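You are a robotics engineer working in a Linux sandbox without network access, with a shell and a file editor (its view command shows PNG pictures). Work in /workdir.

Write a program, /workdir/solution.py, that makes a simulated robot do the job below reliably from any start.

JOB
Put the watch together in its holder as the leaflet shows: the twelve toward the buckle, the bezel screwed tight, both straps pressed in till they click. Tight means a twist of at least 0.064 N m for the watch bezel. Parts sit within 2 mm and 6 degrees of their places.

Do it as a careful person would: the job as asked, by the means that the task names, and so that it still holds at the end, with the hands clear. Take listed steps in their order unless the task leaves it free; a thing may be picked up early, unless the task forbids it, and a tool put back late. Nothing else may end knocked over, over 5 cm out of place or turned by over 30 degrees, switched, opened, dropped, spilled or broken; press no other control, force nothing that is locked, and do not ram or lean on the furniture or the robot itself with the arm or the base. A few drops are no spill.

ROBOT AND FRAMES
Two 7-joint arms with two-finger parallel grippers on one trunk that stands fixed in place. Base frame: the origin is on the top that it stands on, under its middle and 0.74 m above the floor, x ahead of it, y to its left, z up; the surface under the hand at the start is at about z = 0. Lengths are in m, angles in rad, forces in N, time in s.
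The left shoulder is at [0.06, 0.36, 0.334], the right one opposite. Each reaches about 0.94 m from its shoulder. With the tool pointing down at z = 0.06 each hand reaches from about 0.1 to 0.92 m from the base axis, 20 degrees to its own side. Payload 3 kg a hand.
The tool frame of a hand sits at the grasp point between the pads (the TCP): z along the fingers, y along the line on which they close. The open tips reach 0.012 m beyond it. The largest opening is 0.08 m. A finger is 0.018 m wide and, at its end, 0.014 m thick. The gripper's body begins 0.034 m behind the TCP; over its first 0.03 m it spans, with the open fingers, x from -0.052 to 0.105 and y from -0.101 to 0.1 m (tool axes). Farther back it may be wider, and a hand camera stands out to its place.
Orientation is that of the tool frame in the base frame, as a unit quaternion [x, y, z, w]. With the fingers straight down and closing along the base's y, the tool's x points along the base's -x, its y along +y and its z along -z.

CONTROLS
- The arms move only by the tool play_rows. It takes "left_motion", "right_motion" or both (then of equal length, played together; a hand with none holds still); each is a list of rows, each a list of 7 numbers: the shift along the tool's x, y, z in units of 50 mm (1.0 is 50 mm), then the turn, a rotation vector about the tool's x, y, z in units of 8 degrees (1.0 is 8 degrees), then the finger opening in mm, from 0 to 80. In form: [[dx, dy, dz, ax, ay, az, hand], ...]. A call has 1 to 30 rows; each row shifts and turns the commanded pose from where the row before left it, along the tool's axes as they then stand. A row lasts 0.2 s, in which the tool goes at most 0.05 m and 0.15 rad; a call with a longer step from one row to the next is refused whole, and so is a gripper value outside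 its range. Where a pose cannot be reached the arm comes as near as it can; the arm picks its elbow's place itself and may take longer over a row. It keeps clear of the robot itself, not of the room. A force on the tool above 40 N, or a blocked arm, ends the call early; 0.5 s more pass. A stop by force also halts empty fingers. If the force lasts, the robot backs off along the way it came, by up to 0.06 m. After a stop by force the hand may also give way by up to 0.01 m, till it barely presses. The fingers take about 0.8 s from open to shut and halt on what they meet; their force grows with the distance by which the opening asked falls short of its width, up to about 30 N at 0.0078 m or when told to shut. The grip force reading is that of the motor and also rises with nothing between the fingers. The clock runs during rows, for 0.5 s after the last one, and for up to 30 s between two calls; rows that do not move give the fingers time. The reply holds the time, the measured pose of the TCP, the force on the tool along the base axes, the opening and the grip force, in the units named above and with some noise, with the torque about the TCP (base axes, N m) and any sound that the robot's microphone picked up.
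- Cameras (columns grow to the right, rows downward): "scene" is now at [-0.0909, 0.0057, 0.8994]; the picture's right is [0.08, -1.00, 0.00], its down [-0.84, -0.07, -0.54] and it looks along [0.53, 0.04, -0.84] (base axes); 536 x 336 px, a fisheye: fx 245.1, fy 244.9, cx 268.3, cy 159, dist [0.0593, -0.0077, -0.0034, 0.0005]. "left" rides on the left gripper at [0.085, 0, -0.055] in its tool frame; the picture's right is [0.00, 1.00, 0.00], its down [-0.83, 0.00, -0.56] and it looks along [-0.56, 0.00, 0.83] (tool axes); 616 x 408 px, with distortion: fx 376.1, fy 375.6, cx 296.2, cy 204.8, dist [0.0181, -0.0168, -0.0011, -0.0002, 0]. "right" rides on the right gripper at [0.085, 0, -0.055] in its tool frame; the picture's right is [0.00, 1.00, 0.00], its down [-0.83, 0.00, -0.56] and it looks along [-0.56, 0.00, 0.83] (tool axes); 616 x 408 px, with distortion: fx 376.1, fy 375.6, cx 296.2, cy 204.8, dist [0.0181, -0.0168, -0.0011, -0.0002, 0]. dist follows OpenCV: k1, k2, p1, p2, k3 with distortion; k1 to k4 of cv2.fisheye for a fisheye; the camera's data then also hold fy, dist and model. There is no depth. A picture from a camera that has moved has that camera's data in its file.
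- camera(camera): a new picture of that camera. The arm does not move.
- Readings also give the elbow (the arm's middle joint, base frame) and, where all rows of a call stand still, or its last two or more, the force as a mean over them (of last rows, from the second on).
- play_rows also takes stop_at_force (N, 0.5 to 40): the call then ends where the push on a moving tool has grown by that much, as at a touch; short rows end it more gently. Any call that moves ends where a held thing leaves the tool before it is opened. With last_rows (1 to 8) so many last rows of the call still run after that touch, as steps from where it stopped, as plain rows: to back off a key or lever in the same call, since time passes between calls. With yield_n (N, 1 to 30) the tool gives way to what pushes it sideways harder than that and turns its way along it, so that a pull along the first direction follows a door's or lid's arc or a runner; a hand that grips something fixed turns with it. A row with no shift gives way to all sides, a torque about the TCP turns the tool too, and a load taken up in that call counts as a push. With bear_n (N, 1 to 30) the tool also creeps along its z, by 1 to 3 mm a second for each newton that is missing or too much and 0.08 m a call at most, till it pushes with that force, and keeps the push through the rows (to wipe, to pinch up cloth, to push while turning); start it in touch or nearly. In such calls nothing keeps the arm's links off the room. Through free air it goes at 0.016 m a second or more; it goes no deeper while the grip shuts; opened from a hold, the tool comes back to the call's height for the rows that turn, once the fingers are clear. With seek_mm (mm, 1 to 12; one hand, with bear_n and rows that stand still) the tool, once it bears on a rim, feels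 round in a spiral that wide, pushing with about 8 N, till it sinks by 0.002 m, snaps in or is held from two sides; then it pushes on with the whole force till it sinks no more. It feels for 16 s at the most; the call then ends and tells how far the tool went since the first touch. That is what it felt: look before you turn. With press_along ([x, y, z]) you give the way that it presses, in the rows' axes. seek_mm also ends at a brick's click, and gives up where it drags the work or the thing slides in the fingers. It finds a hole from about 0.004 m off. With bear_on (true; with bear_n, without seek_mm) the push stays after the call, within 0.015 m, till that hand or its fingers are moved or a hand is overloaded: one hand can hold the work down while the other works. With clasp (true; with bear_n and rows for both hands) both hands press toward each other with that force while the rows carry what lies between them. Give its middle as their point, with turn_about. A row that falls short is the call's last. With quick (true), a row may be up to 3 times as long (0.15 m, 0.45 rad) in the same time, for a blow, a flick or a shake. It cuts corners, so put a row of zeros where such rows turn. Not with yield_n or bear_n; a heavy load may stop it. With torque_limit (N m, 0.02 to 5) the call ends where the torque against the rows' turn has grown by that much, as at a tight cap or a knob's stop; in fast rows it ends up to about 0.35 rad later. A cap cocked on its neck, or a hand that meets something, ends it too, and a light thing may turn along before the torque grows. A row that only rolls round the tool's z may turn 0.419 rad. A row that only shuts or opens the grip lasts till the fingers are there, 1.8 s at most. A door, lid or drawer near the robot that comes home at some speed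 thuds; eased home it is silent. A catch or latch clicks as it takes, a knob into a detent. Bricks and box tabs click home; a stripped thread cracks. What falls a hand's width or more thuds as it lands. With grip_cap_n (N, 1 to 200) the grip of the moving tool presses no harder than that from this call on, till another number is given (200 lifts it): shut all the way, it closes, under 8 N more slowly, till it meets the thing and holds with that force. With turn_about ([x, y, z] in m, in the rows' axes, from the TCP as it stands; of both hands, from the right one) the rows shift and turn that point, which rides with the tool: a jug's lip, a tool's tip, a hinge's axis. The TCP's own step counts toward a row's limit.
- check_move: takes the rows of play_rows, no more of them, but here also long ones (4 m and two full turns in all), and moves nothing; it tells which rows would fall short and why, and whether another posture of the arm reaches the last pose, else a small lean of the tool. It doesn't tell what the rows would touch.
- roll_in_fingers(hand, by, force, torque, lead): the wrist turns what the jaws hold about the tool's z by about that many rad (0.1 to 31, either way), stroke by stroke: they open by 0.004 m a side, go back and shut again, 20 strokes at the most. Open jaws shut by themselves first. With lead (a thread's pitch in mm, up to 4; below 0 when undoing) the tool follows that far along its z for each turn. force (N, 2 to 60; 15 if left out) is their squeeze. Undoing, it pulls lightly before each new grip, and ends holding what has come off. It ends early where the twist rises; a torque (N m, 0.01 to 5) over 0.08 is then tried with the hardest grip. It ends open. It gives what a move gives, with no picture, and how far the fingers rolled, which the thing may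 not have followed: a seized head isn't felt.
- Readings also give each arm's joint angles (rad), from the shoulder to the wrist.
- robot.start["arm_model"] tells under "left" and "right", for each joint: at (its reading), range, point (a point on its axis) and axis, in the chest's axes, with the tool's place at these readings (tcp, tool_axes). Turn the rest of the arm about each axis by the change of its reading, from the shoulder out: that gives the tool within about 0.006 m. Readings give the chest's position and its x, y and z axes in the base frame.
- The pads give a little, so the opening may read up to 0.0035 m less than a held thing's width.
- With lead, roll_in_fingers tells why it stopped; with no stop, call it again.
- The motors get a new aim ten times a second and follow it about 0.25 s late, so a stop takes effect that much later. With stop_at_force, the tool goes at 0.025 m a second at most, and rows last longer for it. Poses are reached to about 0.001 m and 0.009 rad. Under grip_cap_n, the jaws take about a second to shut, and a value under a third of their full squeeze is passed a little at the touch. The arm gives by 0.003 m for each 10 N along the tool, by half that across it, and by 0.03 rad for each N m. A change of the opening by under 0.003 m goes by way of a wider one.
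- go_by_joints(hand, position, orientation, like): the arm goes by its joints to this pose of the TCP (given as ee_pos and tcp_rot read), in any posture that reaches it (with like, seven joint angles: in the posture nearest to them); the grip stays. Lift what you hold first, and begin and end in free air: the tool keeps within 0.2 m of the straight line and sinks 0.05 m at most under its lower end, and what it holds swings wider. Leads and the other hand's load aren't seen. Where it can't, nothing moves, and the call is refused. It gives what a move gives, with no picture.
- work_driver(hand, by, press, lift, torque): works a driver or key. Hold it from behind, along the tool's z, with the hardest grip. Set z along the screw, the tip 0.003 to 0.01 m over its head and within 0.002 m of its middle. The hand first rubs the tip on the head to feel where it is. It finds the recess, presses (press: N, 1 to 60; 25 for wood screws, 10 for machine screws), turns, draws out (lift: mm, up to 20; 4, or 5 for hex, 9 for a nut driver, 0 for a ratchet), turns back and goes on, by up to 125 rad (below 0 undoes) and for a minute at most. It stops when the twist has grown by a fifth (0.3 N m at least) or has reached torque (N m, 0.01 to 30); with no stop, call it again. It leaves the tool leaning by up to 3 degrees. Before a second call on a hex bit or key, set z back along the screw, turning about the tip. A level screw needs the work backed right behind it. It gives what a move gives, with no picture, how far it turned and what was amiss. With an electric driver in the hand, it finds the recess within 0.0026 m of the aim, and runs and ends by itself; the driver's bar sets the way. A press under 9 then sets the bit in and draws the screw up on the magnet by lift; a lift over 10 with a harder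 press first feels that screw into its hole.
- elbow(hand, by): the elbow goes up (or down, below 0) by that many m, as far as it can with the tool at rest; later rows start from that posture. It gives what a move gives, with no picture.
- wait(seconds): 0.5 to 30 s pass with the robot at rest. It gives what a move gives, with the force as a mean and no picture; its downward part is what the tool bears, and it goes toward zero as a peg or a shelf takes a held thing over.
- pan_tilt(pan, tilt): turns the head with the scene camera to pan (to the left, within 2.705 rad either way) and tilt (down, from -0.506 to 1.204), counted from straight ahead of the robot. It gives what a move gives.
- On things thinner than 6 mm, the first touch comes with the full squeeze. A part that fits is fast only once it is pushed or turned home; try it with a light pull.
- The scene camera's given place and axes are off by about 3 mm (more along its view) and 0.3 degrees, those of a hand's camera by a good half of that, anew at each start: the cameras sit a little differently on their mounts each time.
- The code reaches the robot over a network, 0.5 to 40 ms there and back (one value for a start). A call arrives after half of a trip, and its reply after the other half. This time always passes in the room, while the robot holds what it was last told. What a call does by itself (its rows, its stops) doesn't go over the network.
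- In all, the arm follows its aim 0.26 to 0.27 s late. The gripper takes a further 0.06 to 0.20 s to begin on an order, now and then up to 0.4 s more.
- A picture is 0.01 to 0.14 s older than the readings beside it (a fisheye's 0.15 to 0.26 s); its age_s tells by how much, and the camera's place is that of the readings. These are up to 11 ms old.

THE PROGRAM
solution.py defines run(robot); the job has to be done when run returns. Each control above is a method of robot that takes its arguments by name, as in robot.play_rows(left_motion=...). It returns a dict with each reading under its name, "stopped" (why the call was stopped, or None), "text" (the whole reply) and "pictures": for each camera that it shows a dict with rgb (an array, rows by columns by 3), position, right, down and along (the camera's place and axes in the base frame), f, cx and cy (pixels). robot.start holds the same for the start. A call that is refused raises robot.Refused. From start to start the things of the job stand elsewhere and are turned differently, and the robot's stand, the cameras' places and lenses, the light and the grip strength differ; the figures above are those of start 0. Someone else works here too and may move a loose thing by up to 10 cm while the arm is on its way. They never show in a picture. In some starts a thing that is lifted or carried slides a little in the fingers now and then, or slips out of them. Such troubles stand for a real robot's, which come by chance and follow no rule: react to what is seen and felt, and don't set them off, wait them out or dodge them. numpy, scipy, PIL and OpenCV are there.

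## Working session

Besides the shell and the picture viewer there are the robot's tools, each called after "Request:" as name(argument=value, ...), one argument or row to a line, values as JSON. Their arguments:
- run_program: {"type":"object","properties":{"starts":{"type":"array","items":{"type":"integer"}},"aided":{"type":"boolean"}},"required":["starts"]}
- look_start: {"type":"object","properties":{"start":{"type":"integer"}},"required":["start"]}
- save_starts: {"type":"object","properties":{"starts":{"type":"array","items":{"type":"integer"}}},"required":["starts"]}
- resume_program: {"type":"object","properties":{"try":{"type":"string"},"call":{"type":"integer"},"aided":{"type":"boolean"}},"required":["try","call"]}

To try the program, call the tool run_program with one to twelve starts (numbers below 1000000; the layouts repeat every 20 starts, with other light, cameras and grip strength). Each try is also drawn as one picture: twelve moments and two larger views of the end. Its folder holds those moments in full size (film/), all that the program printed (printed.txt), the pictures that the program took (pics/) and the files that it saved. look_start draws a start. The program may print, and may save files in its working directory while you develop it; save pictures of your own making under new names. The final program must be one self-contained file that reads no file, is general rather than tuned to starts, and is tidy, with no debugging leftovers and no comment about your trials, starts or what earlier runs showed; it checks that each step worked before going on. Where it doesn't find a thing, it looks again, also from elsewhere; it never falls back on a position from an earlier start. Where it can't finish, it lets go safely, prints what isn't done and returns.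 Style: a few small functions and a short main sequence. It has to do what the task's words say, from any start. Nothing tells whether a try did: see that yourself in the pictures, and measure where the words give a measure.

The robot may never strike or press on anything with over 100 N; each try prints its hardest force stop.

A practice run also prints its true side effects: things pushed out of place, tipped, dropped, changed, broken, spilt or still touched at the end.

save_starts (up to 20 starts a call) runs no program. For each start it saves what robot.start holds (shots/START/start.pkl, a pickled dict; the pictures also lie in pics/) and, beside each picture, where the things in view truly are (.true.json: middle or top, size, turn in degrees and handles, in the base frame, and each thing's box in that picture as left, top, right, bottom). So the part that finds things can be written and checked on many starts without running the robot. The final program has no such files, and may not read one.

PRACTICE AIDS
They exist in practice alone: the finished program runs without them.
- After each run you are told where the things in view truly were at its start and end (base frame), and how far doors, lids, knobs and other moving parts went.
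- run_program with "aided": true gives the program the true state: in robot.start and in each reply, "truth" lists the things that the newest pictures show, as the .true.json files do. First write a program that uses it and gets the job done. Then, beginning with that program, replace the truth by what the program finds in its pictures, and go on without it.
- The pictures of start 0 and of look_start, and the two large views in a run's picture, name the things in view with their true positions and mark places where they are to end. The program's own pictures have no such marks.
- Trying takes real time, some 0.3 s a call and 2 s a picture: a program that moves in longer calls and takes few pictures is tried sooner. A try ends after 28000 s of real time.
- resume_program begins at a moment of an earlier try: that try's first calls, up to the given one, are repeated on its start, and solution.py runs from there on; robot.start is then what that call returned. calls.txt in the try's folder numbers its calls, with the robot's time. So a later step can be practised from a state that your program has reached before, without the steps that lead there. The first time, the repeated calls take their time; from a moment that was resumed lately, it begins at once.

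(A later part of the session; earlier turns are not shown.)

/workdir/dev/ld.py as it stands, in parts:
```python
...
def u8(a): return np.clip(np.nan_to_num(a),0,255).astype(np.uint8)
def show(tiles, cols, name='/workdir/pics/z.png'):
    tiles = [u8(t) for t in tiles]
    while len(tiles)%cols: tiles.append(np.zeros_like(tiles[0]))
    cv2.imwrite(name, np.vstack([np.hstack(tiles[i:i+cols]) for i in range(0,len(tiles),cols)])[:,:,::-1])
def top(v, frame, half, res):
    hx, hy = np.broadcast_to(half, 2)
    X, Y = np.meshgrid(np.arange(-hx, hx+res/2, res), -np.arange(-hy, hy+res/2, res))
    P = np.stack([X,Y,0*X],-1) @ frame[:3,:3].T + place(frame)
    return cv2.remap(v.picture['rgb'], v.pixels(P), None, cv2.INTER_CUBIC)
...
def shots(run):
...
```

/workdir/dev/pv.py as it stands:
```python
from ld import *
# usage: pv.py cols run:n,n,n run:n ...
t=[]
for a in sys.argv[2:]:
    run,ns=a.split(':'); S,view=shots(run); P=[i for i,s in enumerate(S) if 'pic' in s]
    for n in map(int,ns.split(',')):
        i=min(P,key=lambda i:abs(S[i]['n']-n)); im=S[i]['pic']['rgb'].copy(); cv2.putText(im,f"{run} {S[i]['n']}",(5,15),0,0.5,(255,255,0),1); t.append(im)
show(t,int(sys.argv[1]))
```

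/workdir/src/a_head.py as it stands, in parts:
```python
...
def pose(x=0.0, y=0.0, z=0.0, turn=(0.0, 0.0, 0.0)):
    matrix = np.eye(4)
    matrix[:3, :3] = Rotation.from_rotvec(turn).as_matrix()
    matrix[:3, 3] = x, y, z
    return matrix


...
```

```bash
cd /workdir; cut -c1-230 runs/043_start40/log.txt | grep -v "fit OPEN\|fit CASE" | awk '/pick_up buckle/{f=1} f' | sed -n 1,130p
```

```text
[206  315s] > pick_up buckle strap
[209  316s]   fit BUCKLE_STRAP [366.9 -68.3  20.3  -0.6   0.4 -90. ] q=0.80 moved [ 0.  -0.5  0. ] [-0. -0. -0.] q0=0.77
[210  320s]     feel left 1 calls, err [-0.5 -0.3 -1. ] at [364.3 -92.3  31.3   0.2 -10.3 -90. ] 
[213  323s]     settle left 3 calls, err [-0.3  0.4 -0. ] at [365.2 -92.1  30.4   0.2 -10.3 -90. ] 
[214  325s]     grip 0 0.0204 12.2 [0.2, 0.3, 0.5] [-0.02, 0.0, -0.01] left [ 0.9  0.5  0.1  2.2 -0.6  0.3 -0.1]
[215  326s]         truth buckle strap [ 367. -113.   35.  -89.    1.]
[215  326s]     feel left 1 calls, err [-0.1 -0.5 -0.9] at [364.4 -92.3  41.1   0.2  -9.9 -90.1] 
[215  326s] > press_in buckle strap
[215  326s] > lay_down
[216  328s]         truth buckle strap [ 368. -113.   69.  -89.    1.]
[217  330s]         truth buckle strap [235. -83.  69. -90.   1.]
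[218  331s]     settle left 1 calls, err [-0.4 -0.9  0.5] at [234.7 -62.2  75.3   0.8 -10.5 -91. ] 
[219  334s]     play_rows stopped in row 13 (left hand): the held thing left the tool HEARD None [235.9 -61.6  54.9] [-0.1, -0.3, -0.3] [0.0, -0.01, -0.01] 0.0062 [ 1.   0.3  0.1  2.5 -0.7  0.3  0.2]
[219  334s]         truth buckle strap [274. -83.  12. -85. 179.]
[220  336s]     grip 32 0.0322 0.1 [0.1, -0.3, -0.1] [0.02, 0.02, 0.04] left [ 1.   0.3  0.1  2.5 -0.7  0.3  0.2]
[221  337s] > is_clicked buckle strap
[227  340s]   fit BUCKLE_STRAP [233.7 -22.6  29.4  -0.7   0.7 -90. ] q=0.31 moved [-3.9  2.5 -1.4] [-0.7  0.7  0.7] q0=-0.14
[227  340s] < is_clicked False
[232  344s]   fit BUCKLE_STRAP [242.  -32.3  48.5  -1.9   4.8 -86.3] q=0.16 moved [ 4.2  4.8  3.5] [-1.5  4.9  4.4] q0=-0.00
[232  344s]   fit BUCKLE_STRAP [249.5 -33.1  40.9  -6.   21.9 -89.8] q=0.32 moved [11.8  4.  -4.1] [-5.7 22.   0.8] q0=-0.00
[232  344s] > search buckle strap
[232  344s] < search [270.  -38.    9.1  -1.1   1.3 -84.9] [270.  -38.    9.2  -1.1   1.4 -84.9]
[237  356s]   fit BUCKLE_STRAP [269.8 -38.1   9.2  -1.   -0.  -84.8] q=0.90 moved [-0.3 -0.1  0.1] [ 0.1 -1.4  0.1] q0=0.89
[237  356s] > drag buckle strap
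[238  356s] > way_out buckle strap
[238  356s] < way_out [ 0.  0.] [-4.5 -5.4] [ -3.6 -15.4] [ -2.7 -25.3] [ -1.8 -35.3] [ -0.9 -45.3] [ -0.  -55.2] [  0.9 -65.2] [  6.3 -69.7] [  7.2 -79.7]
[241  362s]     settle left 2 calls, err [ 0.1  0.1 -0.1] at [268.9 -85.6  76.1  -0.2   0.1   5.2] 
[242  368s]     play_rows stopped in row 29 (left hand): TOUCH HEARD None [269.3 -85.5  26.4] [-0.4, 0.5, 0.7] [0.01, -0.01, -0.02] 0.0002 [ 1.1  0.5 -0.   2.4  0.   0.3  1.2]
[242  368s]     feel left 1 calls, err [ -0.3   0.2 -14.6] at [269.3 -85.5  26.4  -0.2  -0.    5.2] True
[243  372s]     play_rows stopped in row 18 (left hand): the force on the tool passed its limit at 40 N (the reading HEARD None [ 267.  -120.1   26.8] [-0.2, -0.6, 0.3] [0.01, -0.03, -0.05] 0.0002 [ 1.2  0.5 -0.   2.3  0.   0.3  1
[243  372s]         truth buckle strap [272. -99.  12. -82. 179.]
[244  374s] > is_clicked buckle strap
[250  380s]   fit BUCKLE_STRAP [240.7 -23.   30.6  -1.7  -0.8 -91.2] q=0.17 moved [ 3.2  2.3 -0.4] [-1.7 -0.8 -0.5] q0=-0.05
[250  380s] < is_clicked False
[255  384s]   fit BUCKLE_STRAP [267.3 -68.9   9.5  -0.7  -1.5 -81.7] q=0.54 moved [-6.   9.   0.3] [-0.7 -1.5  3.2] q0=0.06
[255  384s]   fit BUCKLE_STRAP [267.3 -68.5   9.2  -1.3  -2.2 -81.7] q=0.54 moved [-6.   9.4  0. ] [-1.4 -2.2  3.1] q0=0.06
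[255  384s] > search buckle strap
[255  384s] < search [264.9 -54.4   9.9  -0.6   0.4 -81.1] [264.9 -54.4   9.8  -0.6   0.5 -81.2]
[260  397s]   fit BUCKLE_STRAP [265.2 -53.9   9.8  -0.9   0.6 -81.4] q=0.92 moved [ 0.3  0.4 -0.1] [-0.3  0.3 -0.3] q0=0.92
[260  397s] > drag buckle strap
[261  397s] > way_out buckle strap
[261  397s] < way_out [ 0.  0.] [ 1.5 -9.9] [  3.  -19.8] [  4.5 -29.7] [  6.  -39.6] [  1.8 -45.2] [  3.3 -55.1] [  4.8 -65. ] [  6.3 -74.9] [  7.8 -84.8]
[264  404s]     settle left 2 calls, err [-0.1  0.6 -0.4] at [ 272.4 -100.2   76.4    0.1    0.     8.1] 
[265  410s]     play_rows stopped in row 29 (left hand): TOUCH HEARD None [ 272.3 -101.1   26.5] [-0.1, -1.3, 0.8] [-0.01, 0.0, -0.01] 0.0002 [ 1.2  0.5 -0.1  2.3  0.1  0.3  1.2]
[265  410s]     feel left 1 calls, err [  0.1  -0.3 -14.4] at [ 272.3 -101.1   26.5    0.1    0.     8.3] True
[266  414s]     play_rows stopped in row 19 (left hand): the force on the tool passed its limit at 40 N (the reading HEARD None [ 277.7 -140.4   26.8] [-0.3, 0.5, 1.8] [0.04, -0.03, 0.0] 0.0002 [ 1.2  0.6 -0.1  2.2  0.1  0.4  1.2]
[266  414s]         truth buckle strap [ 274. -113.   12.  -82.  180.]
[267  416s] > is_clicked buckle strap
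[273  422s]   fit BUCKLE_STRAP [233.9 -23.1  29.4  -0.7   1.7 -90.2] q=0.22 moved [-3.7  2.1 -1.7] [-0.7  1.7  0.7] q0=-0.07
[273  422s] < is_clicked False
[278  426s]   fit BUCKLE_STRAP [269.9 -84.4  10.1   1.4  -2.9 -81.8] q=0.50 moved [  0.5  14.4   0.3] [ 1.4 -2.9 -0.4] q0=0.12
[278  426s]   fit BUCKLE_STRAP [269.6 -83.    8.7  -1.5  -4.  -81.6] q=0.49 moved [ 0.2 15.8 -1.1] [-1.5 -4.1 -0.2] q0=0.12
[278  426s] > search buckle strap
[278  426s] < search [267.8 -68.8   9.6  -0.5  -1.  -81.9] [267.8 -68.8   9.7  -0.4  -0.9 -82. ]
[283  439s]   fit BUCKLE_STRAP [267.8 -68.    9.8  -0.7  -0.2 -82.1] q=0.92 moved [-0.   0.7  0.2] [-0.2  0.8 -0.2] q0=0.88
[283  439s] > drag buckle strap
[284  439s] > way_out buckle strap
[284  439s] < way_out [ 0.  0.] [ 1.4 -9.9] [  2.7 -19.8] [  4.1 -29.7] [  5.5 -39.6] [  6.8 -49.5] [  8.2 -59.4] [  9.6 -69.3] [ 10.9 -79.2] [ 12.3 -89.2]
[286  445s]     settle left 1 calls, err [-0.9  0.2 -0.6] at [ 275.1 -114.6   76.6    0.    -0.1    7.5] 
[287  451s]     play_rows stopped in row 27 (left hand): TOUCH HEARD None [ 274.5 -115.2   26.6] [-0.4, -0.3, 1.0] [-0.04, -0.03, 0.02] 0.0002 [ 1.3  0.5 -0.1  2.3  0.1  0.3  1.2]
[287  451s]     feel left 1 calls, err [ -0.2  -0.3 -14.5] at [ 274.5 -115.2   26.6    0.1   -0.1    8. ] True
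[288  457s]         truth buckle strap [ 280. -151.   12.  -83.  180.]
[289  460s]         truth buckle strap [ 281. -159.   13.  -82.  178.]
[290  461s] > is_clicked buckle strap
[296  468s]   fit BUCKLE_STRAP [234.8 -24.5  27.6  -2.5   0.6 -90.7] q=0.22 moved [-2.8  0.7 -3.2] [-2.5  0.6  0.1] q0=-0.02
[296  468s] < is_clicked False
[301  472s]   fit BUCKLE_STRAP [ 274.5 -114.2    9.3   -1.     0.2  -82.1] q=0.93 moved [ 0.2  0.9 -0.5] [-1.   0.2  0. ] q0=0.89
[301  472s] > pick_up buckle strap
[304  473s]   fit BUCKLE_STRAP [ 274.5 -114.1    9.3   -1.     0.2  -82.2] q=0.92 moved [ 0.   0.1 -0. ] [-0.  -0.  -0.1] q0=0.92
[305  478s]         truth buckle strap [ 281. -159.   11.  -82.  179.]
[305  478s]     feel left 1 calls, err [-0.6  0.1 -0.5] at [ 286.  -197.    21.2   -0.    -0.   -82.1] 
[305  478s]     settle left 0 calls, err [-0.6  0.1 -0.5] at [ 286.  -197.    21.2   -0.    -0.   -82.1] 
[306  479s]     play_rows stopped in row 1 (left hand): the force on the tool passed its limit at 40 N (the readings HEARD None [ 285.9 -197.    21.2] [0.4, 0.4, -0.2] [-0.03, 0.01, 0.0] 0.0298 [ 1.1  0.7  0.1  2.  -0.1  0.5 -0.2]
[306  479s]     grip 0 0.0298 0.2 [0.4, 0.4, -0.2] [-0.03, 0.01, 0.0] left [ 1.1  0.7  0.1  2.  -0.1  0.5 -0.2]
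[307  480s]     grip 34 0.0339 0.1 [-0.2, -0.5, 0.9] [0.01, 0.02, 0.02] left [ 1.1  0.7  0.1  2.  -0.1  0.5 -0.2]
[308  482s] > is_clicked buckle strap
[314  486s]   fit BUCKLE_STRAP [234.1 -22.9  29.6  -0.4   1.  -90.2] q=0.34 moved [-3.7  2.4 -1.2] [-0.4  1.1  0.5] q0=-0.03
[314  486s] < is_clicked False
[314  486s] > survey
[320  494s] > search buckle strap
[320  494s] < search [ 274.1 -113.6    9.5   -1.1    0.4  -81.9] [ 285.2 -186.9   10.9   -1.4    0.5   99.3]
[325  507s]   fit BUCKLE_STRAP [ 274.6 -114.1   10.    -0.8    0.3  -82.2] q=0.93 moved [ 0.5 -0.5  0.5] [ 0.4 -0.1 -0.3] q0=0.89
[325  507s] > pick_up buckle strap
[328  509s]   fit BUCKLE_STRAP [ 274.7 -114.1   10.    -0.8    0.3  -82.2] q=0.91 moved [ 0.1 -0.  -0. ] [ 0.  0.  0.] q0=0.91
[329  514s]     play_rows stopped in row 20 (left hand): TOUCH HEARD None [ 288.3 -197.4   21.4] [0.0, 0.2, 0.7] [-0.02, 0.01, 0.02] 0.0339 [ 1.3  0.7 -0.1  2.   0.1  0.5 -0.3]
[329  514s]     feel left 1 calls, err [-1.4  2.3 -0.5] at [ 288.3 -197.4   21.4   -0.1    0.1  -82.3] True
[331  516s]     settle left 2 calls, err [ 0.1 -0.2  0.5] at [ 285.6 -196.2   21.4   -0.1    0.1  -82.5] 
[332  517s]     grip 0 0.0234 9.9 [-0.1, 0.1, 0.3] [0.05, -0.01, -0.03] left [ 1.3  0.7 -0.1  2.   0.1  0.5 -0.3]
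[333  519s]         truth buckle strap [ 281. -159.   22.  -83.  180.]
[333  519s]     feel left 1 calls, err [-0.5  0.1  0. ] at [ 285.8 -196.7   31.4   -0.1    0.1  -82.5] 
[333  519s] > press_in buckle strap
[333  519s] > lay_down
[334  520s]         truth buckle strap [ 282. -160.   66.  -83.  180.]
[335  522s]         truth buckle strap [236. -83.  67. -91. 180.]
[335  522s]     settle left 0 calls, err [-0.4 -0.6 -0.5] at [ 236.  -120.7   76.5    0.6   -0.1  -90.6] 
[336  527s]         truth buckle strap [237. -82.  35. -91. 175.]
[336  527s]     feel left 1 calls, err [ 0.7 -0.3 -0.3] at [ 236.3 -119.6   41.6    0.6   -0.5  -91. ] 
[337  528s]         truth buckle strap [237. -81.  33. -91. 179.]
[337  528s]     grip 32 0.0323 0.2 [-0.4, 0.3, 0.7] [0.01, 0.03, 0.0] left [ 1.3  0.5 -0.1  2.3  0.   0.4 -0.4]
[338  529s] > is_clicked buckle strap
[344  533s]   fit BUCKLE_STRAP [236.2 -23.1  30.7  -2.   -1.6 -88.9] q=0.73 moved [-1.5  2.3 -0.2] [-2.1 -1.6  1.9] q0=0.50
[344  533s] < is_clicked False
[349  537s]   fit BUCKLE_STRAP [237.1 -36.   31.4  -1.    0.1 -90.7] q=0.93 moved [-0.4  0.6  0.2] [-1.   0.3  0. ] q0=0.73
[349  537s] > pick_up buckle strap
[352  539s]   fit BUCKLE_STRAP [236.9 -35.9  31.4  -1.    0.1 -90.9] q=0.92 moved [-0.2  0.1 -0. ] [-0.  -0.  -0.1] q0=0.91
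[353  542s]     feel left 1 calls, err [-0.7  1.7  1.2] at [238.5 -60.7  40.5  -0.1   0.1 -90.9] 
[356  545s]     settle left 3 calls, err [-0.9 -0.2  0.3] at [236.5 -60.9  41.4   0.1   0.1 -90.9] 
[357  547s]     grip 0 0.0203 10.2 [-0.1, 1.1, 1.6] [-0.06, -0.01, -0.02] left [ 1.3  0.4 -0.1  2.5  0.1  0.3 -0.5]
[358  549s]         truth buckle strap [236. -81.  43. -90. 180.]
[358  549s]     feel left 1 calls, err [-0.  -0.1  0.2] at [236.5 -61.3  51.7   0.1  -0.4 -90.9] 
[358  549s] > press_in buckle strap
[359  550s]     grip 0 0.0197 25.2 [0.0, -0.8, 0.5] [-0.01, -0.01, 0.0] left [ 1.3  0.3 -0.1  2.5  0.1  0.3 -0.5]
[360  552s]         truth buckle strap [237. -70.  37. -90. 179.]
[366  558s]         truth buckle strap [238. -72.  37. -90. 179.]
[372  563s]         truth buckle strap [237. -70.  38. -90. 179.]
[378  569s]     settle left 18 calls, err [-0.5 -0.1 -0.3] at [237.2 -51.4  46.8   0.6  -0.2 -90.9] 
[379  571s]     play_rows stopped in row 6 (left hand): TOUCH HEARD None [238.  -51.2  42.5] [-1.0, 0.6, 0.7] [-0.05, -0.05, 0.01] 0.0197 [ 1.3  0.4 -0.1  2.5  0.1  0.3 -0.5]
[379  571s]         truth buckle strap [238. -71.  34. -91. 179.]
[379  571s]     feel left 1 calls, err [-0.2  0.7 -4.5] at [238.  -51.2  42.5   1.1  -0.3 -90.9] True
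[380  587s]     play_rows stopped in row 3 (left hand): it sank and bears again, or is held from two sides HEARD None [236.8 -49.3  42.3] [1.6, 0.3, -0.5] [-0.05, 0.04, -0.07] 0.0197 [ 1.3  0.4 -0.1  2.5  0.1  0.2 -0.4]
[380  587s]         truth buckle strap [237. -69.  33. -89. 179.]
[381  589s]     grip 32 0.0319 0.1 [0.4, -0.3, -0.3] [-0.03, -0.01, -0.01] left [ 1.3  0.4 -0.1  2.5  0.1  0.2 -0.4]
[382  590s] > is_clicked buckle strap
[388  593s]   fit BUCKLE_STRAP [236.  -20.7  31.7  -0.6  -0.8 -88.7] q=0.83 moved [-1.   3.3  0.8] [-0.7 -0.7  2.1] q0=0.56
[388  593s] < is_clicked False
[393  597s]   fit BUCKLE_STRAP [236.6 -25.4  32.2   0.2  -0.3 -88.9] q=0.83 moved [ 0.3 -1.5  0.2] [ 0.9  0.  -0.2] q0=0.65
[393  597s] > pick_up buckle strap
[396  599s]   fit BUCKLE_STRAP [236.5 -25.7  32.2   0.2  -0.3 -89. ] q=0.75 moved [-0.  -0.4 -0. ] [ 0.   0.  -0.1] q0=0.73
[397  602s]     feel left 1 calls, err [ 1.3 -1.2 -0.5] at [235.8 -48.1  42.6  -0.2  -0.1 -89. ] 
[398  603s]     settle left 1 calls, err [ 0.5 -0.  -0.6] at [237.  -48.9  42.7  -0.2  -0.1 -89. ] 
```

View /workdir/runs/043_start40/film.png

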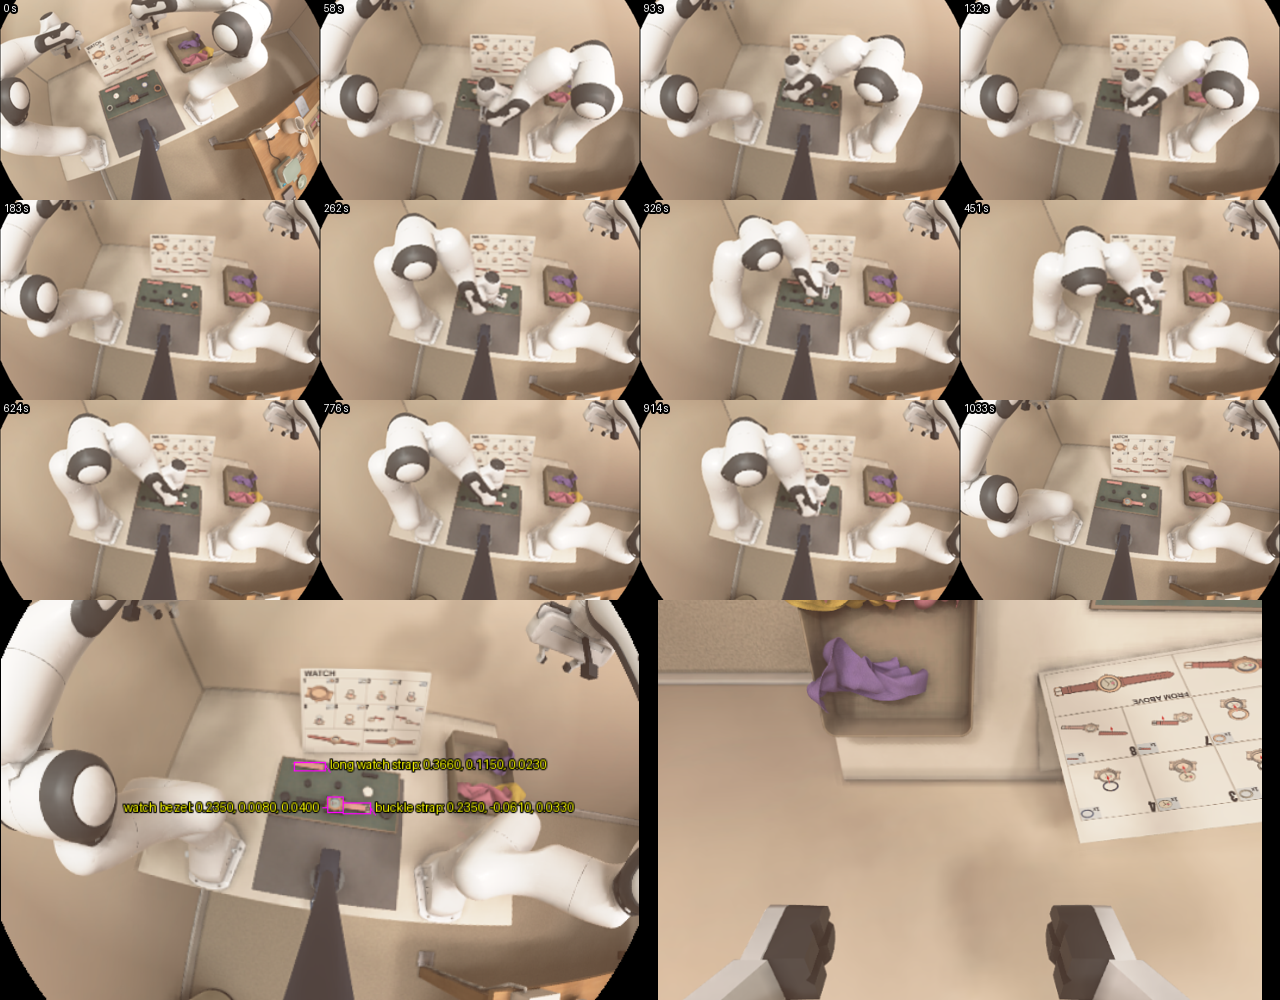

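```bash
cd /workdir; grep -n "40 N\|limit" runs/043_start40/calls.txt | cut -c1-700; head -5 runs/043_start40/calls.txt | cut -c1-300; ls runs/043_start40/film | head -20; grep -h "left the tool" runs/043_*/log.txt | cut -c1-220; grep -n -B8 -A6 "left the tool" runs/043_start54/log.txt | cut -c1-220
```

```text
1 2.4 s go_by_joints
2 3.5 s play_rows
3 5.8 s go_by_joints
4 7.2 s pan_tilt
5 7.2 s camera
00_0s.png
01_58s.png
02_93s.png
03_132s.png
04_183s.png
05_262s.png
06_326s.png
07_451s.png
08_624s.png
09_776s.png
10_914s.png
11_1033s.png
[219  334s]     play_rows stopped in row 13 (left hand): the held thing left the tool HEARD None [235.9 -61.6  54.9] [-0.1, -0.3, -0.3] [0.0, -0.01, -0.01] 0.0062 [ 1.   0.3  0.1  2.5 -0.7  0.3  0.2]
[690  959s]     play_rows stopped in row 5 (left hand): the held thing left the tool HEARD None [234.9 -44.3  50.8] [-0.5, 0.3, -0.4] [0.01, 0.03, 0.01] 0.0 [ 1.1  0.3  0.1  2.6 -0.1  0.3 -0.4]
[330  439s]     play_rows stopped in row 5 (right hand): the held thing left the tool HEARD None [ 240.2  259.9   50.3] [0.3, 0.4, -0.8] [-0.01, -0.02, -0.02] 0.0002 [ 0.9  0.8  0.4  1.8 -0.4  0.7  0. ]
254-[312  421s]   fit LONG_STRAP [ 240.1  222.9   30.2    1.6    0.5   90.5] q=0.72 moved [ 1.8 -2.3 -0.6] [ 1.6  0.5  1.1] q0=0.39
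255-[312  421s] < is_clicked False
256-[322  427s]   fit LONG_STRAP [ 239.5  236.1   29.9    0.4    2.2   88.6] q=0.95 moved [-0.4 -0.9 -0.7] [ 0.1  2.3 -0.5] q0=0.85
257-[322  427s] > pick_up long strap
258-[325  429s]   fit LONG_STRAP [ 239.4  236.5   30.     0.4    2.2   88.6] q=0.93 moved [-0.1  0.4  0. ] [ 0. -0.  0.] q0=0.93
259-[326  433s]     feel right 1 calls, err [-0.   0.5 -0.2] at [239.5 260.2  40.1   0.1  -0.2  88.7] 
260-[328  435s]     settle right 2 calls, err [ 0.1 -0.2 -0.5] at [240.2 260.1  40.4   0.1  -0.2  88.7] 
261-[329  437s]     grip 0 0.0204 9.5 [-0.5, -0.7, -0.4] [0.03, 0.01, -0.03] right [ 0.9  0.8  0.4  1.8 -0.4  0.7  0. ]
262:[330  439s]     play_rows stopped in row 5 (right hand): the held thing left the tool HEARD None [ 240.2  259.9   50.3] [0.3, 0.4, -0.8] [-0.01, -0.02, -0.02] 0.0002 [ 0.9  0.8  0.4  1.8 -0.4  0.7  0. ]
263-[331  440s]     grip 32 0.0321 0.1 [-0.5, -0.1, -0.1] [-0.01, 0.03, -0.02] right [ 0.9  0.8  0.4  1.8 -0.4  0.7  0. ]
264-[332  441s] > is_clicked long strap
265-[338  445s]   fit CASE [238.  200.   40.9   0.    0.  -90.7] q=0.71 moved [-0.1 -0.2  0. ] [ 0.  0. -0.] q0=0.70
266-[338  445s]   fit LONG_STRAP [ 239.6  223.6   29.9    2.2    1.    90. ] q=0.71 moved [ 1.3 -1.4 -1. ] [ 2.2  0.9  0.7] q0=0.45
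267-[338  445s] < is_clicked False
268-[348  450s]   fit LONG_STRAP [ 239.1  235.7   30.     0.4    2.2   88.4] q=0.94 moved [-0.4 -0.1 -9.9] [ 0.1 -0.2 -0. ] q0=0.17
```

```bash
cd /workdir; cut -c1-200 runs/043_start40/log.txt | grep -v "fit OPEN\|fit CASE\|is_clicked\|settle\|  grip" | awk '/^\[398/{f=1} f' | sed -n 1,140p | grep -v "fit BUCKLE" | head -90
```

```text
(no output)
```

```bash
cd /workdir; cut -c1-200 runs/043_start40/log.txt | grep -v "fit OPEN\|fit CASE\|is_clicked\|settle\|  grip" | awk '/^\[40[0-9]/{f=1} f' | grep -v "fit BUCKLE" | head -70; grep -n "passed its limit" runs/043_start40/log.txt | cut -c1-400; cd dev; python pv.py 3 043_start40:235,237,342,344,347,349
```

```text
[400  606s]         truth buckle strap [237. -70.  43. -89. 180.]
[400  606s]     feel left 1 calls, err [-0.7 -0.6  0.8] at [236.5 -49.6  51.8  -0.2   0.4 -89. ] 
[400  606s] > press_in buckle strap
[402  609s]         truth buckle strap [237. -68.  37. -90. 180.]
[403  610s]     play_rows stopped in row 6 (left hand): TOUCH HEARD None [237.3 -46.8  42.5] [0.7, -0.2, 0.7] [0.0, -0.05, -0.02] 0.0197 [ 1.2  0.3 -0.1  2.6  0.1  0.2 -0.5]
[403  610s]         truth watch movement [237.   1.  34. -90.   0.]
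[403  610s]         truth dial rim [238.   1.  38. -91.   0.]
[403  610s]         truth watch glass [237.   1.  40. -99.   0.]
[403  610s]         truth buckle strap [237. -67.  33. -91. 179.]
[403  610s]         truth open watch case [236.   2.  35. -91.   0.]
[403  610s]     feel left 1 calls, err [ 0.6  0.4 -4.1] at [237.3 -46.8  42.5  -0.2   0.4 -91. ] True
[404  617s]     play_rows stopped in row 3 (left hand): it sank and bears again, or is held from two sides HEARD None [238.1 -46.5  42.4] [-0.9, -0.2, 1.4] [0.02, 0.0, 0.02] 0.0197 [ 1.2  0.3 -0.   2.
[404  617s]         truth watch glass [238.   2.  40. -97.   0.]
[404  617s]         truth watch bezel [238.   2.  40. -89.   0.]
[404  617s]         truth open watch case [236.   2.  35. -89.   0.]
[417  627s] > pick_up buckle strap
[421  632s]     feel left 1 calls, err [-0.2 -1.2 -0.2] at [236.8 -46.3  41.9  -0.2   0.  -90.6] 
[424  636s]         truth buckle strap [237. -66.  42. -90. 180.]
[424  636s]     feel left 1 calls, err [ 0.1 -0.4  0.6] at [237.6 -46.   51.1  -0.2   0.  -90.6] 
[424  636s] > press_in buckle strap
[426  639s]         truth buckle strap [240. -68.  38. -89. 179.]
[427  640s]         truth buckle strap [238. -68.  38. -89. 179.]
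[429  642s]         truth buckle strap [240. -69.  39. -89. 179.]
[431  644s]         truth buckle strap [238. -68.  37. -89. 179.]
[432  645s]     play_rows stopped in row 6 (left hand): TOUCH HEARD None [238.6 -47.   42.1] [0.1, -0.1, 2.3] [-0.05, -0.03, -0.02] 0.0197 [ 1.2  0.3 -0.1  2.6  0.1  0.2 -0.5]
[432  645s]         truth buckle strap [239. -67.  33. -89. 180.]
[432  645s]     feel left 1 calls, err [ 0.2  0.  -4.1] at [238.6 -47.   42.1   0.1   0.1 -89.5] True
[433  662s]     play_rows stopped in row 3 (left hand): it sank and bears again, or is held from two sides HEARD None [239.4 -47.3  41.8] [0.8, 0.6, 0.0] [-0.02, -0.02, -0.06] 0.0197 [ 1.2  0.4 -0.1  
[433  662s]         truth watch movement [239.   3.  34. -91.   0.]
[433  662s]         truth watch glass [239.   3.  40. -99.   0.]
[433  662s]         truth watch bezel [239.   3.  40. -91.   0.]
[433  662s]         truth buckle strap [240. -68.  33. -87. 180.]
[433  662s]         truth long watch strap [368. 113.  23. -90.   0.]
[433  662s]         truth open watch case [237.   3.  35. -91.   0.]
[433  662s]         truth watch board [289.   3.  18. -90.   0.]
[446  672s] > pick_up buckle strap
[450  677s]     feel left 1 calls, err [-1.8  3.   0.7] at [242.2 -49.4  41.3   0.1  -0.2 -87. ] 
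[454  682s]         truth buckle strap [241. -68.  44. -87. 180.]
[454  682s]     feel left 1 calls, err [ 0.2  0.6 -0.9] at [239.9 -47.9  52.2   0.1  -0.2 -87. ] 
[454  682s] > press_in buckle strap
[456  685s]         truth buckle strap [237. -67.  38. -92. 180.]
[465  694s]     play_rows stopped in row 5 (left hand): TOUCH HEARD None [238.  -46.2  41.4] [-0.3, -0.2, 0.3] [0.01, 0.03, -0.01] 0.0201 [ 1.2  0.4 -0.   2.6  0.   0.2 -0.5]
[465  694s]         truth buckle strap [237. -66.  33. -92. 179.]
[465  694s]     feel left 1 calls, err [ 0.2 -0.  -4.2] at [238.  -46.2  41.4   0.1  -0.2 -91.3] True
[466  700s]     play_rows stopped in row 3 (left hand): it sank and bears again, or is held from two sides HEARD None [238.  -45.   41.2] [-0.3, 0.2, 1.3] [0.02, -0.03, 0.0] 0.0201 [ 1.2  0.3 -0.   2.
[466  700s]         truth watch movement [239.   4.  34. -89.   0.]
[466  700s]         truth dial rim [239.   3.  38. -90.   0.]
[466  700s]         truth watch bezel [239.   4.  40. -89.   0.]
[479  710s] > pick_up buckle strap
[483  715s]     feel left 1 calls, err [ 0.8 -2.1  0.6] at [236.1 -44.4  41.2  -0.   -0.3 -93. ] 
[488  721s]         truth buckle strap [236. -66.  43. -93. 180.]
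[488  721s]     feel left 1 calls, err [-1.2 -0.4  0.6] at [237.6 -45.9  51.8  -0.   -0.3 -93. ] 
[488  721s] > press_in buckle strap
[490  724s]         truth buckle strap [239. -65.  39. -90. 179.]
[495  729s]     play_rows stopped in row 5 (left hand): TOUCH HEARD None [239.3 -43.5  42.3] [1.0, -3.3, 1.0] [-0.03, 0.01, -0.02] 0.0197 [ 1.2  0.3 -0.   2.6  0.   0.2 -0.4]
[495  729s]         truth buckle strap [240. -64.  34. -90. 179.]
[495  729s]     feel left 1 calls, err [ 0.6  0.3 -4. ] at [239.3 -43.5  42.3  -0.9  -0.7 -89.8] True
[496  734s]     play_rows stopped in row 3 (left hand): it sank and bears again, or is held from two sides HEARD None [238.  -46.4  42.1] [0.1, 0.4, 1.7] [0.01, 0.02, 0.0] 0.0197 [ 1.2  0.3 -0.   2.6 
[496  734s]         truth watch movement [238.   3.  34. -91.   0.]
[496  734s]         truth dial rim [238.   3.  38. -92.   0.]
[496  734s]         truth watch bezel [238.   3.  40. -91.   0.]
[496  734s]         truth buckle strap [239. -66.  33. -88. 179.]
[509  743s] > pick_up buckle strap
[513  749s]     feel left 1 calls, err [-0.7  2.1  0. ] at [239.7 -47.1  41.9   0.2  -0.1 -88.5] 
[517  754s]         truth buckle strap [238. -66.  43. -89. 180.]
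[517  754s]     feel left 1 calls, err [-0.   0.1  0.7] at [238.2 -47.4  51.3   0.2  -0.1 -88.5] 
[517  754s] > press_in buckle strap
[519  756s]         truth buckle strap [237. -66.  38. -91. 179.]
[527  765s]     play_rows stopped in row 7 (left hand): TOUCH HEARD None [236.  -47.   41.9] [0.2, -0.6, 0.8] [0.03, 0.0, -0.02] 0.0197 [ 1.2  0.3 -0.   2.6  0.   0.2 -0.4]
[527  765s]         truth buckle strap [236. -66.  33. -91. 179.]
239:[243  372s]     play_rows stopped in row 18 (left hand): the force on the tool passed its limit at 40 N (the reading HEARD None [ 267.  -120.1   26.8] [-0.2, -0.6, 0.3] [0.01, -0.03, -0.05] 0.0002 [ 1.2  0.5 -0.   2.3  0.   0.3  1.2]
256:[266  414s]     play_rows stopped in row 19 (left hand): the force on the tool passed its limit at 40 N (the reading HEARD None [ 277.7 -140.4   26.8] [-0.3, 0.5, 1.8] [0.04, -0.03, 0.0] 0.0002 [ 1.2  0.6 -0.1  2.2  0.1  0.4  1.2]
285:[306  479s]     play_rows stopped in row 1 (left hand): the force on the tool passed its limit at 40 N (the readings HEARD None [ 285.9 -197.    21.2] [0.4, 0.4, -0.2] [-0.03, 0.01, 0.0] 0.0298 [ 1.1  0.7  0.1  2.  -0.1  0.5 -0.2]
```

View /workdir/pics/z.png

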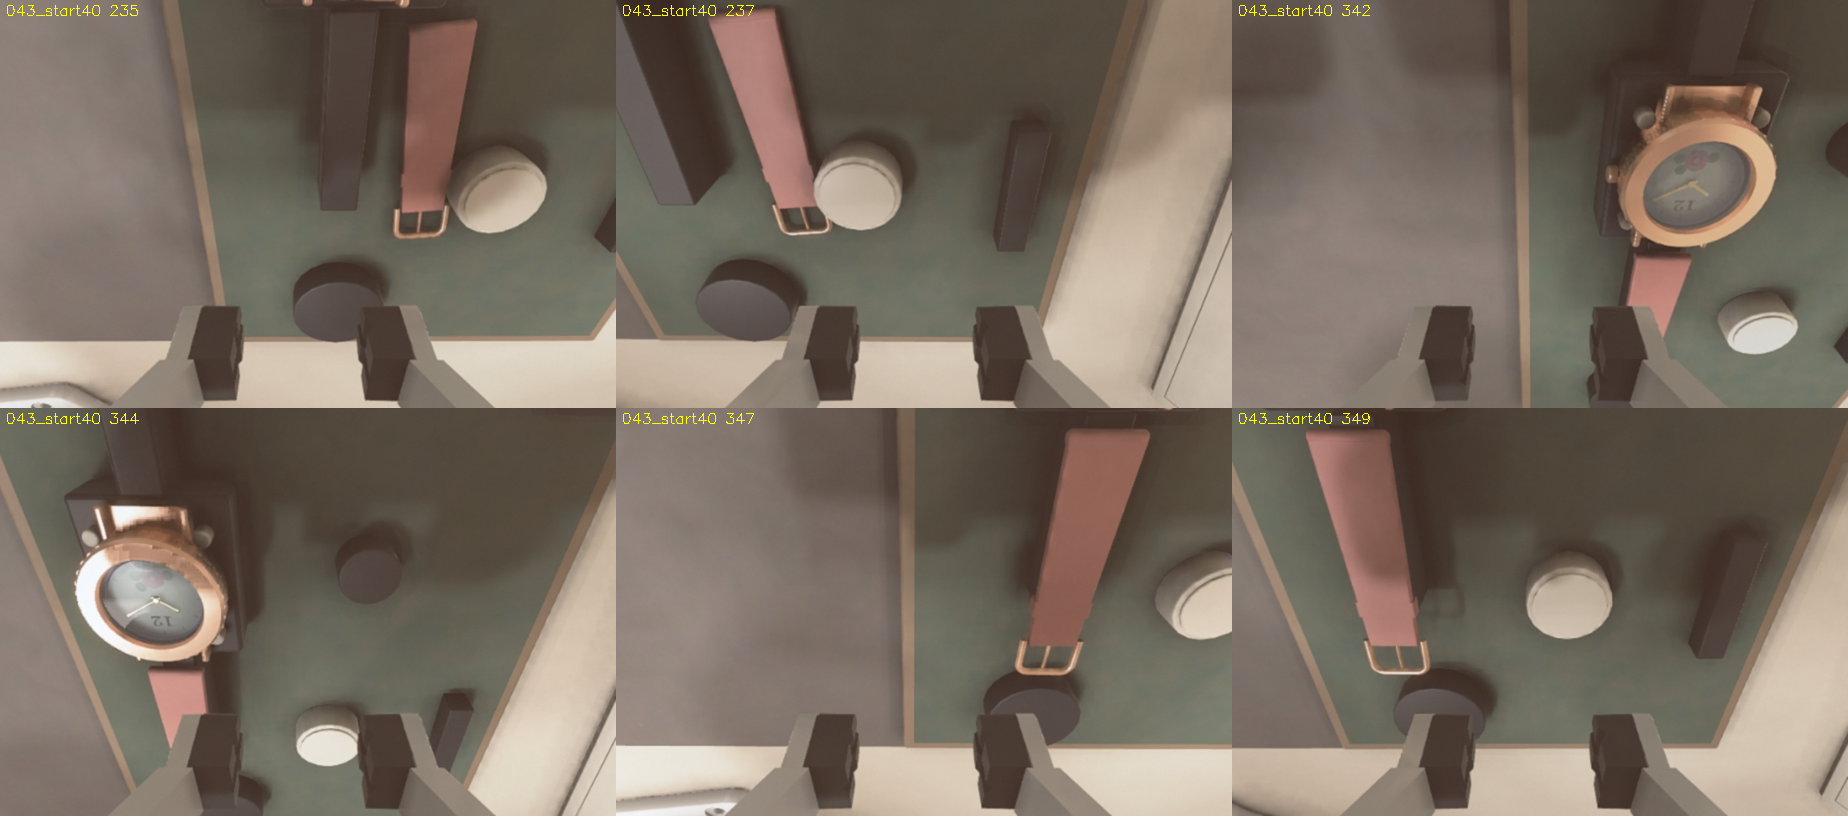

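```bash
cd /workdir; for f in runs/0[2-4]*/log.txt; do awk -v f=$f '/> pick_up/{p=$0; sub(/.*pick_up /,"",p)} /left the tool/{s=$0; sub(/.*HEARD/,"",s); print f, p, substr(s,1,34)}' $f; done; cd dev; cat ld.py; python - <<'EOF'
from ld import *
for run in ('043_start40','043_start53','043_start48'):
    S,view=shots(run)
    print(run,[(s['n'],s['fit'][:4],round(s['q'],2)) for s in S if 'fit' in s and 'STRAP' in s['fit'] and s['q']>0.7][:24])
EOF
```

```text
runs/023_start28/log.txt buckle strap  thud, thud [ 347.3  155.4  250.5]
runs/025_start108/log.txt movement  None [ 286.9   96.6   86.9] [0.7,
runs/027_start44/log.txt spacer ring  None [ 137.2   49.5   53.5] [-0.2
runs/030_start21/log.txt buckle strap  None [364.8 -92.1  37.3] [0.1, -1
runs/030_start22/log.txt long strap  None [ 363.9   80.8   75.3] [0.2,
runs/037_start11/log.txt buckle strap  None [ 365.2    9.2   75.8] [-0.3
runs/037_start17/log.txt buckle strap  None [363.3 -40.7  75.4] [-0.2, -
runs/042_start17/log.txt buckle strap  None [ 347.7   77.5   31.1] [0.3,
runs/043_start40/log.txt buckle strap  None [235.9 -61.6  54.9] [-0.1, -
runs/043_start40/log.txt buckle strap  None [234.9 -44.3  50.8] [-0.5, 0
runs/043_start54/log.txt long strap  None [ 240.2  259.9   50.3] [0.3,
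import sys, pickle, glob, time
exec(''.join(open(f'/workdir/src/{n}.py').read() for n in ('a_head','b_parts','c_view')))
np.set_printoptions(suppress=True, linewidth=200, precision=2)
STARTS = (20,24,34,43,51,66,79,90)
OFF = dict(case=(-0.05,0,.041),spacer=(-0.045,0.165,.0275),movement=(.015,.1,.028),glass=(.025,0,.025),rim=(.015,-.1,.025),bezel=(-.045,-.168,.0305),buckle=(0.079,-0.113,0.024),long=(0.079,0.111,0.024))
def _hide(self, tool, opening):
    f = FINGER_HULL + [0, opening / 2, 0]
    self.clear = self.without(carried(f, tool)).without(carried(f * [1, -1, 1], tool)).clear
View.hide_fingers = _hide
def calib(s):
    v = View(s['pic'])
    seen, sc = fit(OPEN_PADS, [v], s['tool'], within(2.5, 0.2), rounds=40)
    return inverse(seen) @ v.frame, sc
def load(k):
    S = pickle.load(open(f'/workdir/runs/022_start{k}/data.pkl','rb'))
    mv=[t for t in [x for x in S if x['tag']=='survey'][0]['truth'] if t['name']=='watch movement'][0]['centre']
    B=np.array([round((mv[0]-0.0155)/0.0125)*0.0125+0.0005,mv[1]-0.1,0])
    M = {s['side']: calib(s)[0] for s in S if s['tag']=='start'}
    for s in S:
        if s['side']!='scene':
            s['view'] = View(s['pic']); s['view'].frame = s['tool'] @ M[s['side']]; s['view'].hide_fingers(s['tool'], s['opening'])
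    return S, B
def u8(a): return np.clip(np.nan_to_num(a),0,255).astype(np.uint8)
def show(tiles, cols, name='/workdir/pics/z.png'):
    tiles = [u8(t) for t in tiles]
    while len(tiles)%cols: tiles.append(np.zeros_like(tiles[0]))
    cv2.imwrite(name, np.vstack([np.hstack(tiles[i:i+cols]) for i in range(0,len(tiles),cols)])[:,:,::-1])
def top(v, frame, half, res):
    hx, hy = np.broadcast_to(half, 2)
    X, Y = np.meshgrid(np.arange(-hx, hx+res/2, res), -np.arange(-hy, hy+res/2, res))
    P = np.stack([X,Y,0*X],-1) @ frame[:3,:3].T + place(frame)
    return cv2.remap(v.picture['rgb'], v.pixels(P), None, cv2.INTER_CUBIC)
def draw(v, edges, frame, half=100, zoom=1.5):
    cam = place(inverse(frame) @ v.frame); P = edges[:,:3]-np.outer((np.sum((cam-edges[:,:3])*edges[:,3:6],1)>0)*edges[:,6], UP)
    uv = v.pixels(P @ frame[:3,:3].T + place(frame)); c = (uv.max(0)+uv.min(0))/2
    A = np.array([[zoom,0,half*zoom-zoom*c[0]],[0,zoom,half*zoom-zoom*c[1]]])
    im = cv2.warpAffine(v.picture['rgb']*(0.6+0.4*v.clear[...,None]), A, (int(2*half*zoom),)*2, flags=cv2.INTER_CUBIC); im = u8(im*1.2).copy()
    for q in uv: cv2.circle(im, tuple(np.round((A@[*q,1])*16).astype(int)), 12, (0,255,255), -1, cv2.LINE_AA, 4)
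    return im
def desc(f, ref=np.zeros(3)):
    t, y = split(f); return np.r_[(place(f)-ref)*1000, t[:2]/DEG, y/DEG]
_M8 = None
def old(f):
    global _M8
    if _M8 is None:
        s = pickle.load(open('/workdir/shots/8/start.pkl','rb'))
        _M8 = calib(dict(pic=s['pictures']['right'], tool=pose(*s['right_ee_pos'],turn=Rotation.from_quat(s['right_tcp_rot']).as_rotvec())))[0]
    S = pickle.load(open(f'/workdir/runs/{f}.pkl','rb'))
    for s in S:
        s['tool'] = pose(*s['pos'],turn=Rotation.from_quat(s['quat']).as_rotvec())
        s['view'] = View(s['pic']); s['view'].frame = s['tool'] @ _M8; s['view'].hide_fingers(s['tool'], s['opening'])
    return S
TRUE = dict(case=(-0.05,0,.041,-90),spacer=(-0.045,0.165,.023,0),movement=(.015,.1,.023,-115),rim=(.015,-.1,.023,0),bezel=(-.045,-.168,.023,0),buckle=(0.079,-0.068,0.021,-90),long=(0.079,0.0575,0.021,90),glass=(.025,0,.023,0))
def truef(B,tag): t=TRUE[tag]; return pose(*(B+t[:3]))@spin(t[3]*DEG)
EDG = dict(case=CASE,spacer=SPACER,movement=DIAL,rim=RIM,bezel=BEZEL,buckle=BUCKLE_STRAP,long=LONG_STRAP,glass=GLASS)
ORI = ('case','movement','buckle','long')
def shots(run):
    S = pickle.load(open(f'/workdir/runs/{run}/shots.pkl','rb'))
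    for s in S:
        if 'pic' in s:
            p = dict(s['pic']); p['rgb'] = cv2.imdecode(p['rgb'], 1); s['pic'] = p
    def view(i):
        s = S[i]
        if 'view' not in s:
            v = View(s['pic']); v.frame = s['tool'] @ s['mount']; v.hide_fingers(s['tool'], s['opening']); s['view'] = v
        return s['view']
    return S, view
def samples(kind, tag, name='set.pkl', _c={}):
    if name not in _c: _c[name] = pickle.load(open('/workdir/dev/'+name,'rb'))
    out=[]
    for o in _c[name]:
        if o[0]==kind and o[1]==tag:
            V=[]
            for p,f,tool,op in o[2]:
                p=dict(p); p['rgb']=cv2.imdecode(p['rgb'],1); v=View(p); v.frame=f; v.hide_fingers(tool,op); V.append(v)
            out.append((V,o[3],o[4]))
    return out
043_start40 [(206, 'BUCK', np.float64(0.9)), (209, 'BUCK', np.float64(0.8)), (237, 'BUCK', np.float64(0.9)), (260, 'BUCK', np.float64(0.92)), (283, 'BUCK', np.float64(0.92)), (301, 'BUCK', np.float64(0.93)), (304, 'BUCK', np.float64(0.92)), (325, 'BUCK', np.float64(0.93)), (328, 'BUCK', np.float64(0.91)), (344, 'BUCK', np.float64(0.73)), (349, 'BUCK', np.float64(0.93)), (352, 'BUCK', np.float64(0.92)), (388, 'BUCK', np.float64(0.83)), (393, 'BUCK', np.float64(0.83)), (396, 'BUCK', np.float64(0.75)), (412, 'BUCK', np.float64(0.81)), (441, 'BUCK', np.float64(0.81)), (446, 'BUCK', np.float64(0.86)), (449, 'BUCK', np.float64(0.74)), (474, 'BUCK', np.float64(0.82)), (479, 'BUCK', np.float64(0.71)), (482, 'BUCK', np.float64(0.72)), (504, 'BUCK', np.float64(0.82)), (509, 'BUCK', np.float64(0.8))]
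043_start53 [(223, 'BUCK', np.float64(0.91)), (226, 'BUCK', np.float64(0.87)), (241, 'BUCK', np.float64(0.73)), (246, 'BUCK', np.float64(0.94)), (249, 'BUCK', np.float64(0.94)), (289, 'BUCK', np.float64(0.81)), (294, 'LONG', np.float64(0.95)), (297, 'LONG', np.float64(0.96)), (319, 'LONG', np.float64(0.91)), (322, 'LONG', np.float64(0.97)), (338, 'LONG', np.float64(0.78))]
043_start48 [(210, 'BUCK', np.float64(0.91)), (213, 'BUCK', np.float64(0.93)), (233, 'BUCK', np.float64(0.89)), (236, 'BUCK', np.float64(0.9)), (253, 'BUCK', np.float64(0.81)), (258, 'LONG', np.float64(0.83)), (261, 'LONG', np.float64(0.96)), (281, 'LONG', np.float64(0.92)), (284, 'LONG', np.float64(0.95)), (299, 'LONG', np.float64(0.78))]
```

```bash
cd /workdir/dev; cat > t40.py <<'EOF'
from ld import *
T=[]
for run,ns in (('043_start40',(206,237,301,349)),('043_start53',(223,246,294,319)),('043_start48',(210,281))):
    S,view=shots(run)
    for n in ns:
        s=[s for s in S if 'fit' in s and s['n']==n and 'STRAP' in s['fit']][-1]
        for i in s['views'][:2]:
            im=top(view(i), s['frame']@pose(0.05,0,0.0025),(0.06,0.016),0.00015)
            im=u8(im*1.2).copy(); cv2.putText(im,f'{run} {n}',(5,15),0,0.5,(255,255,0),1); T.append(im)
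show(T,2)
EOF
python t40.py
```

```text
(no output)
```

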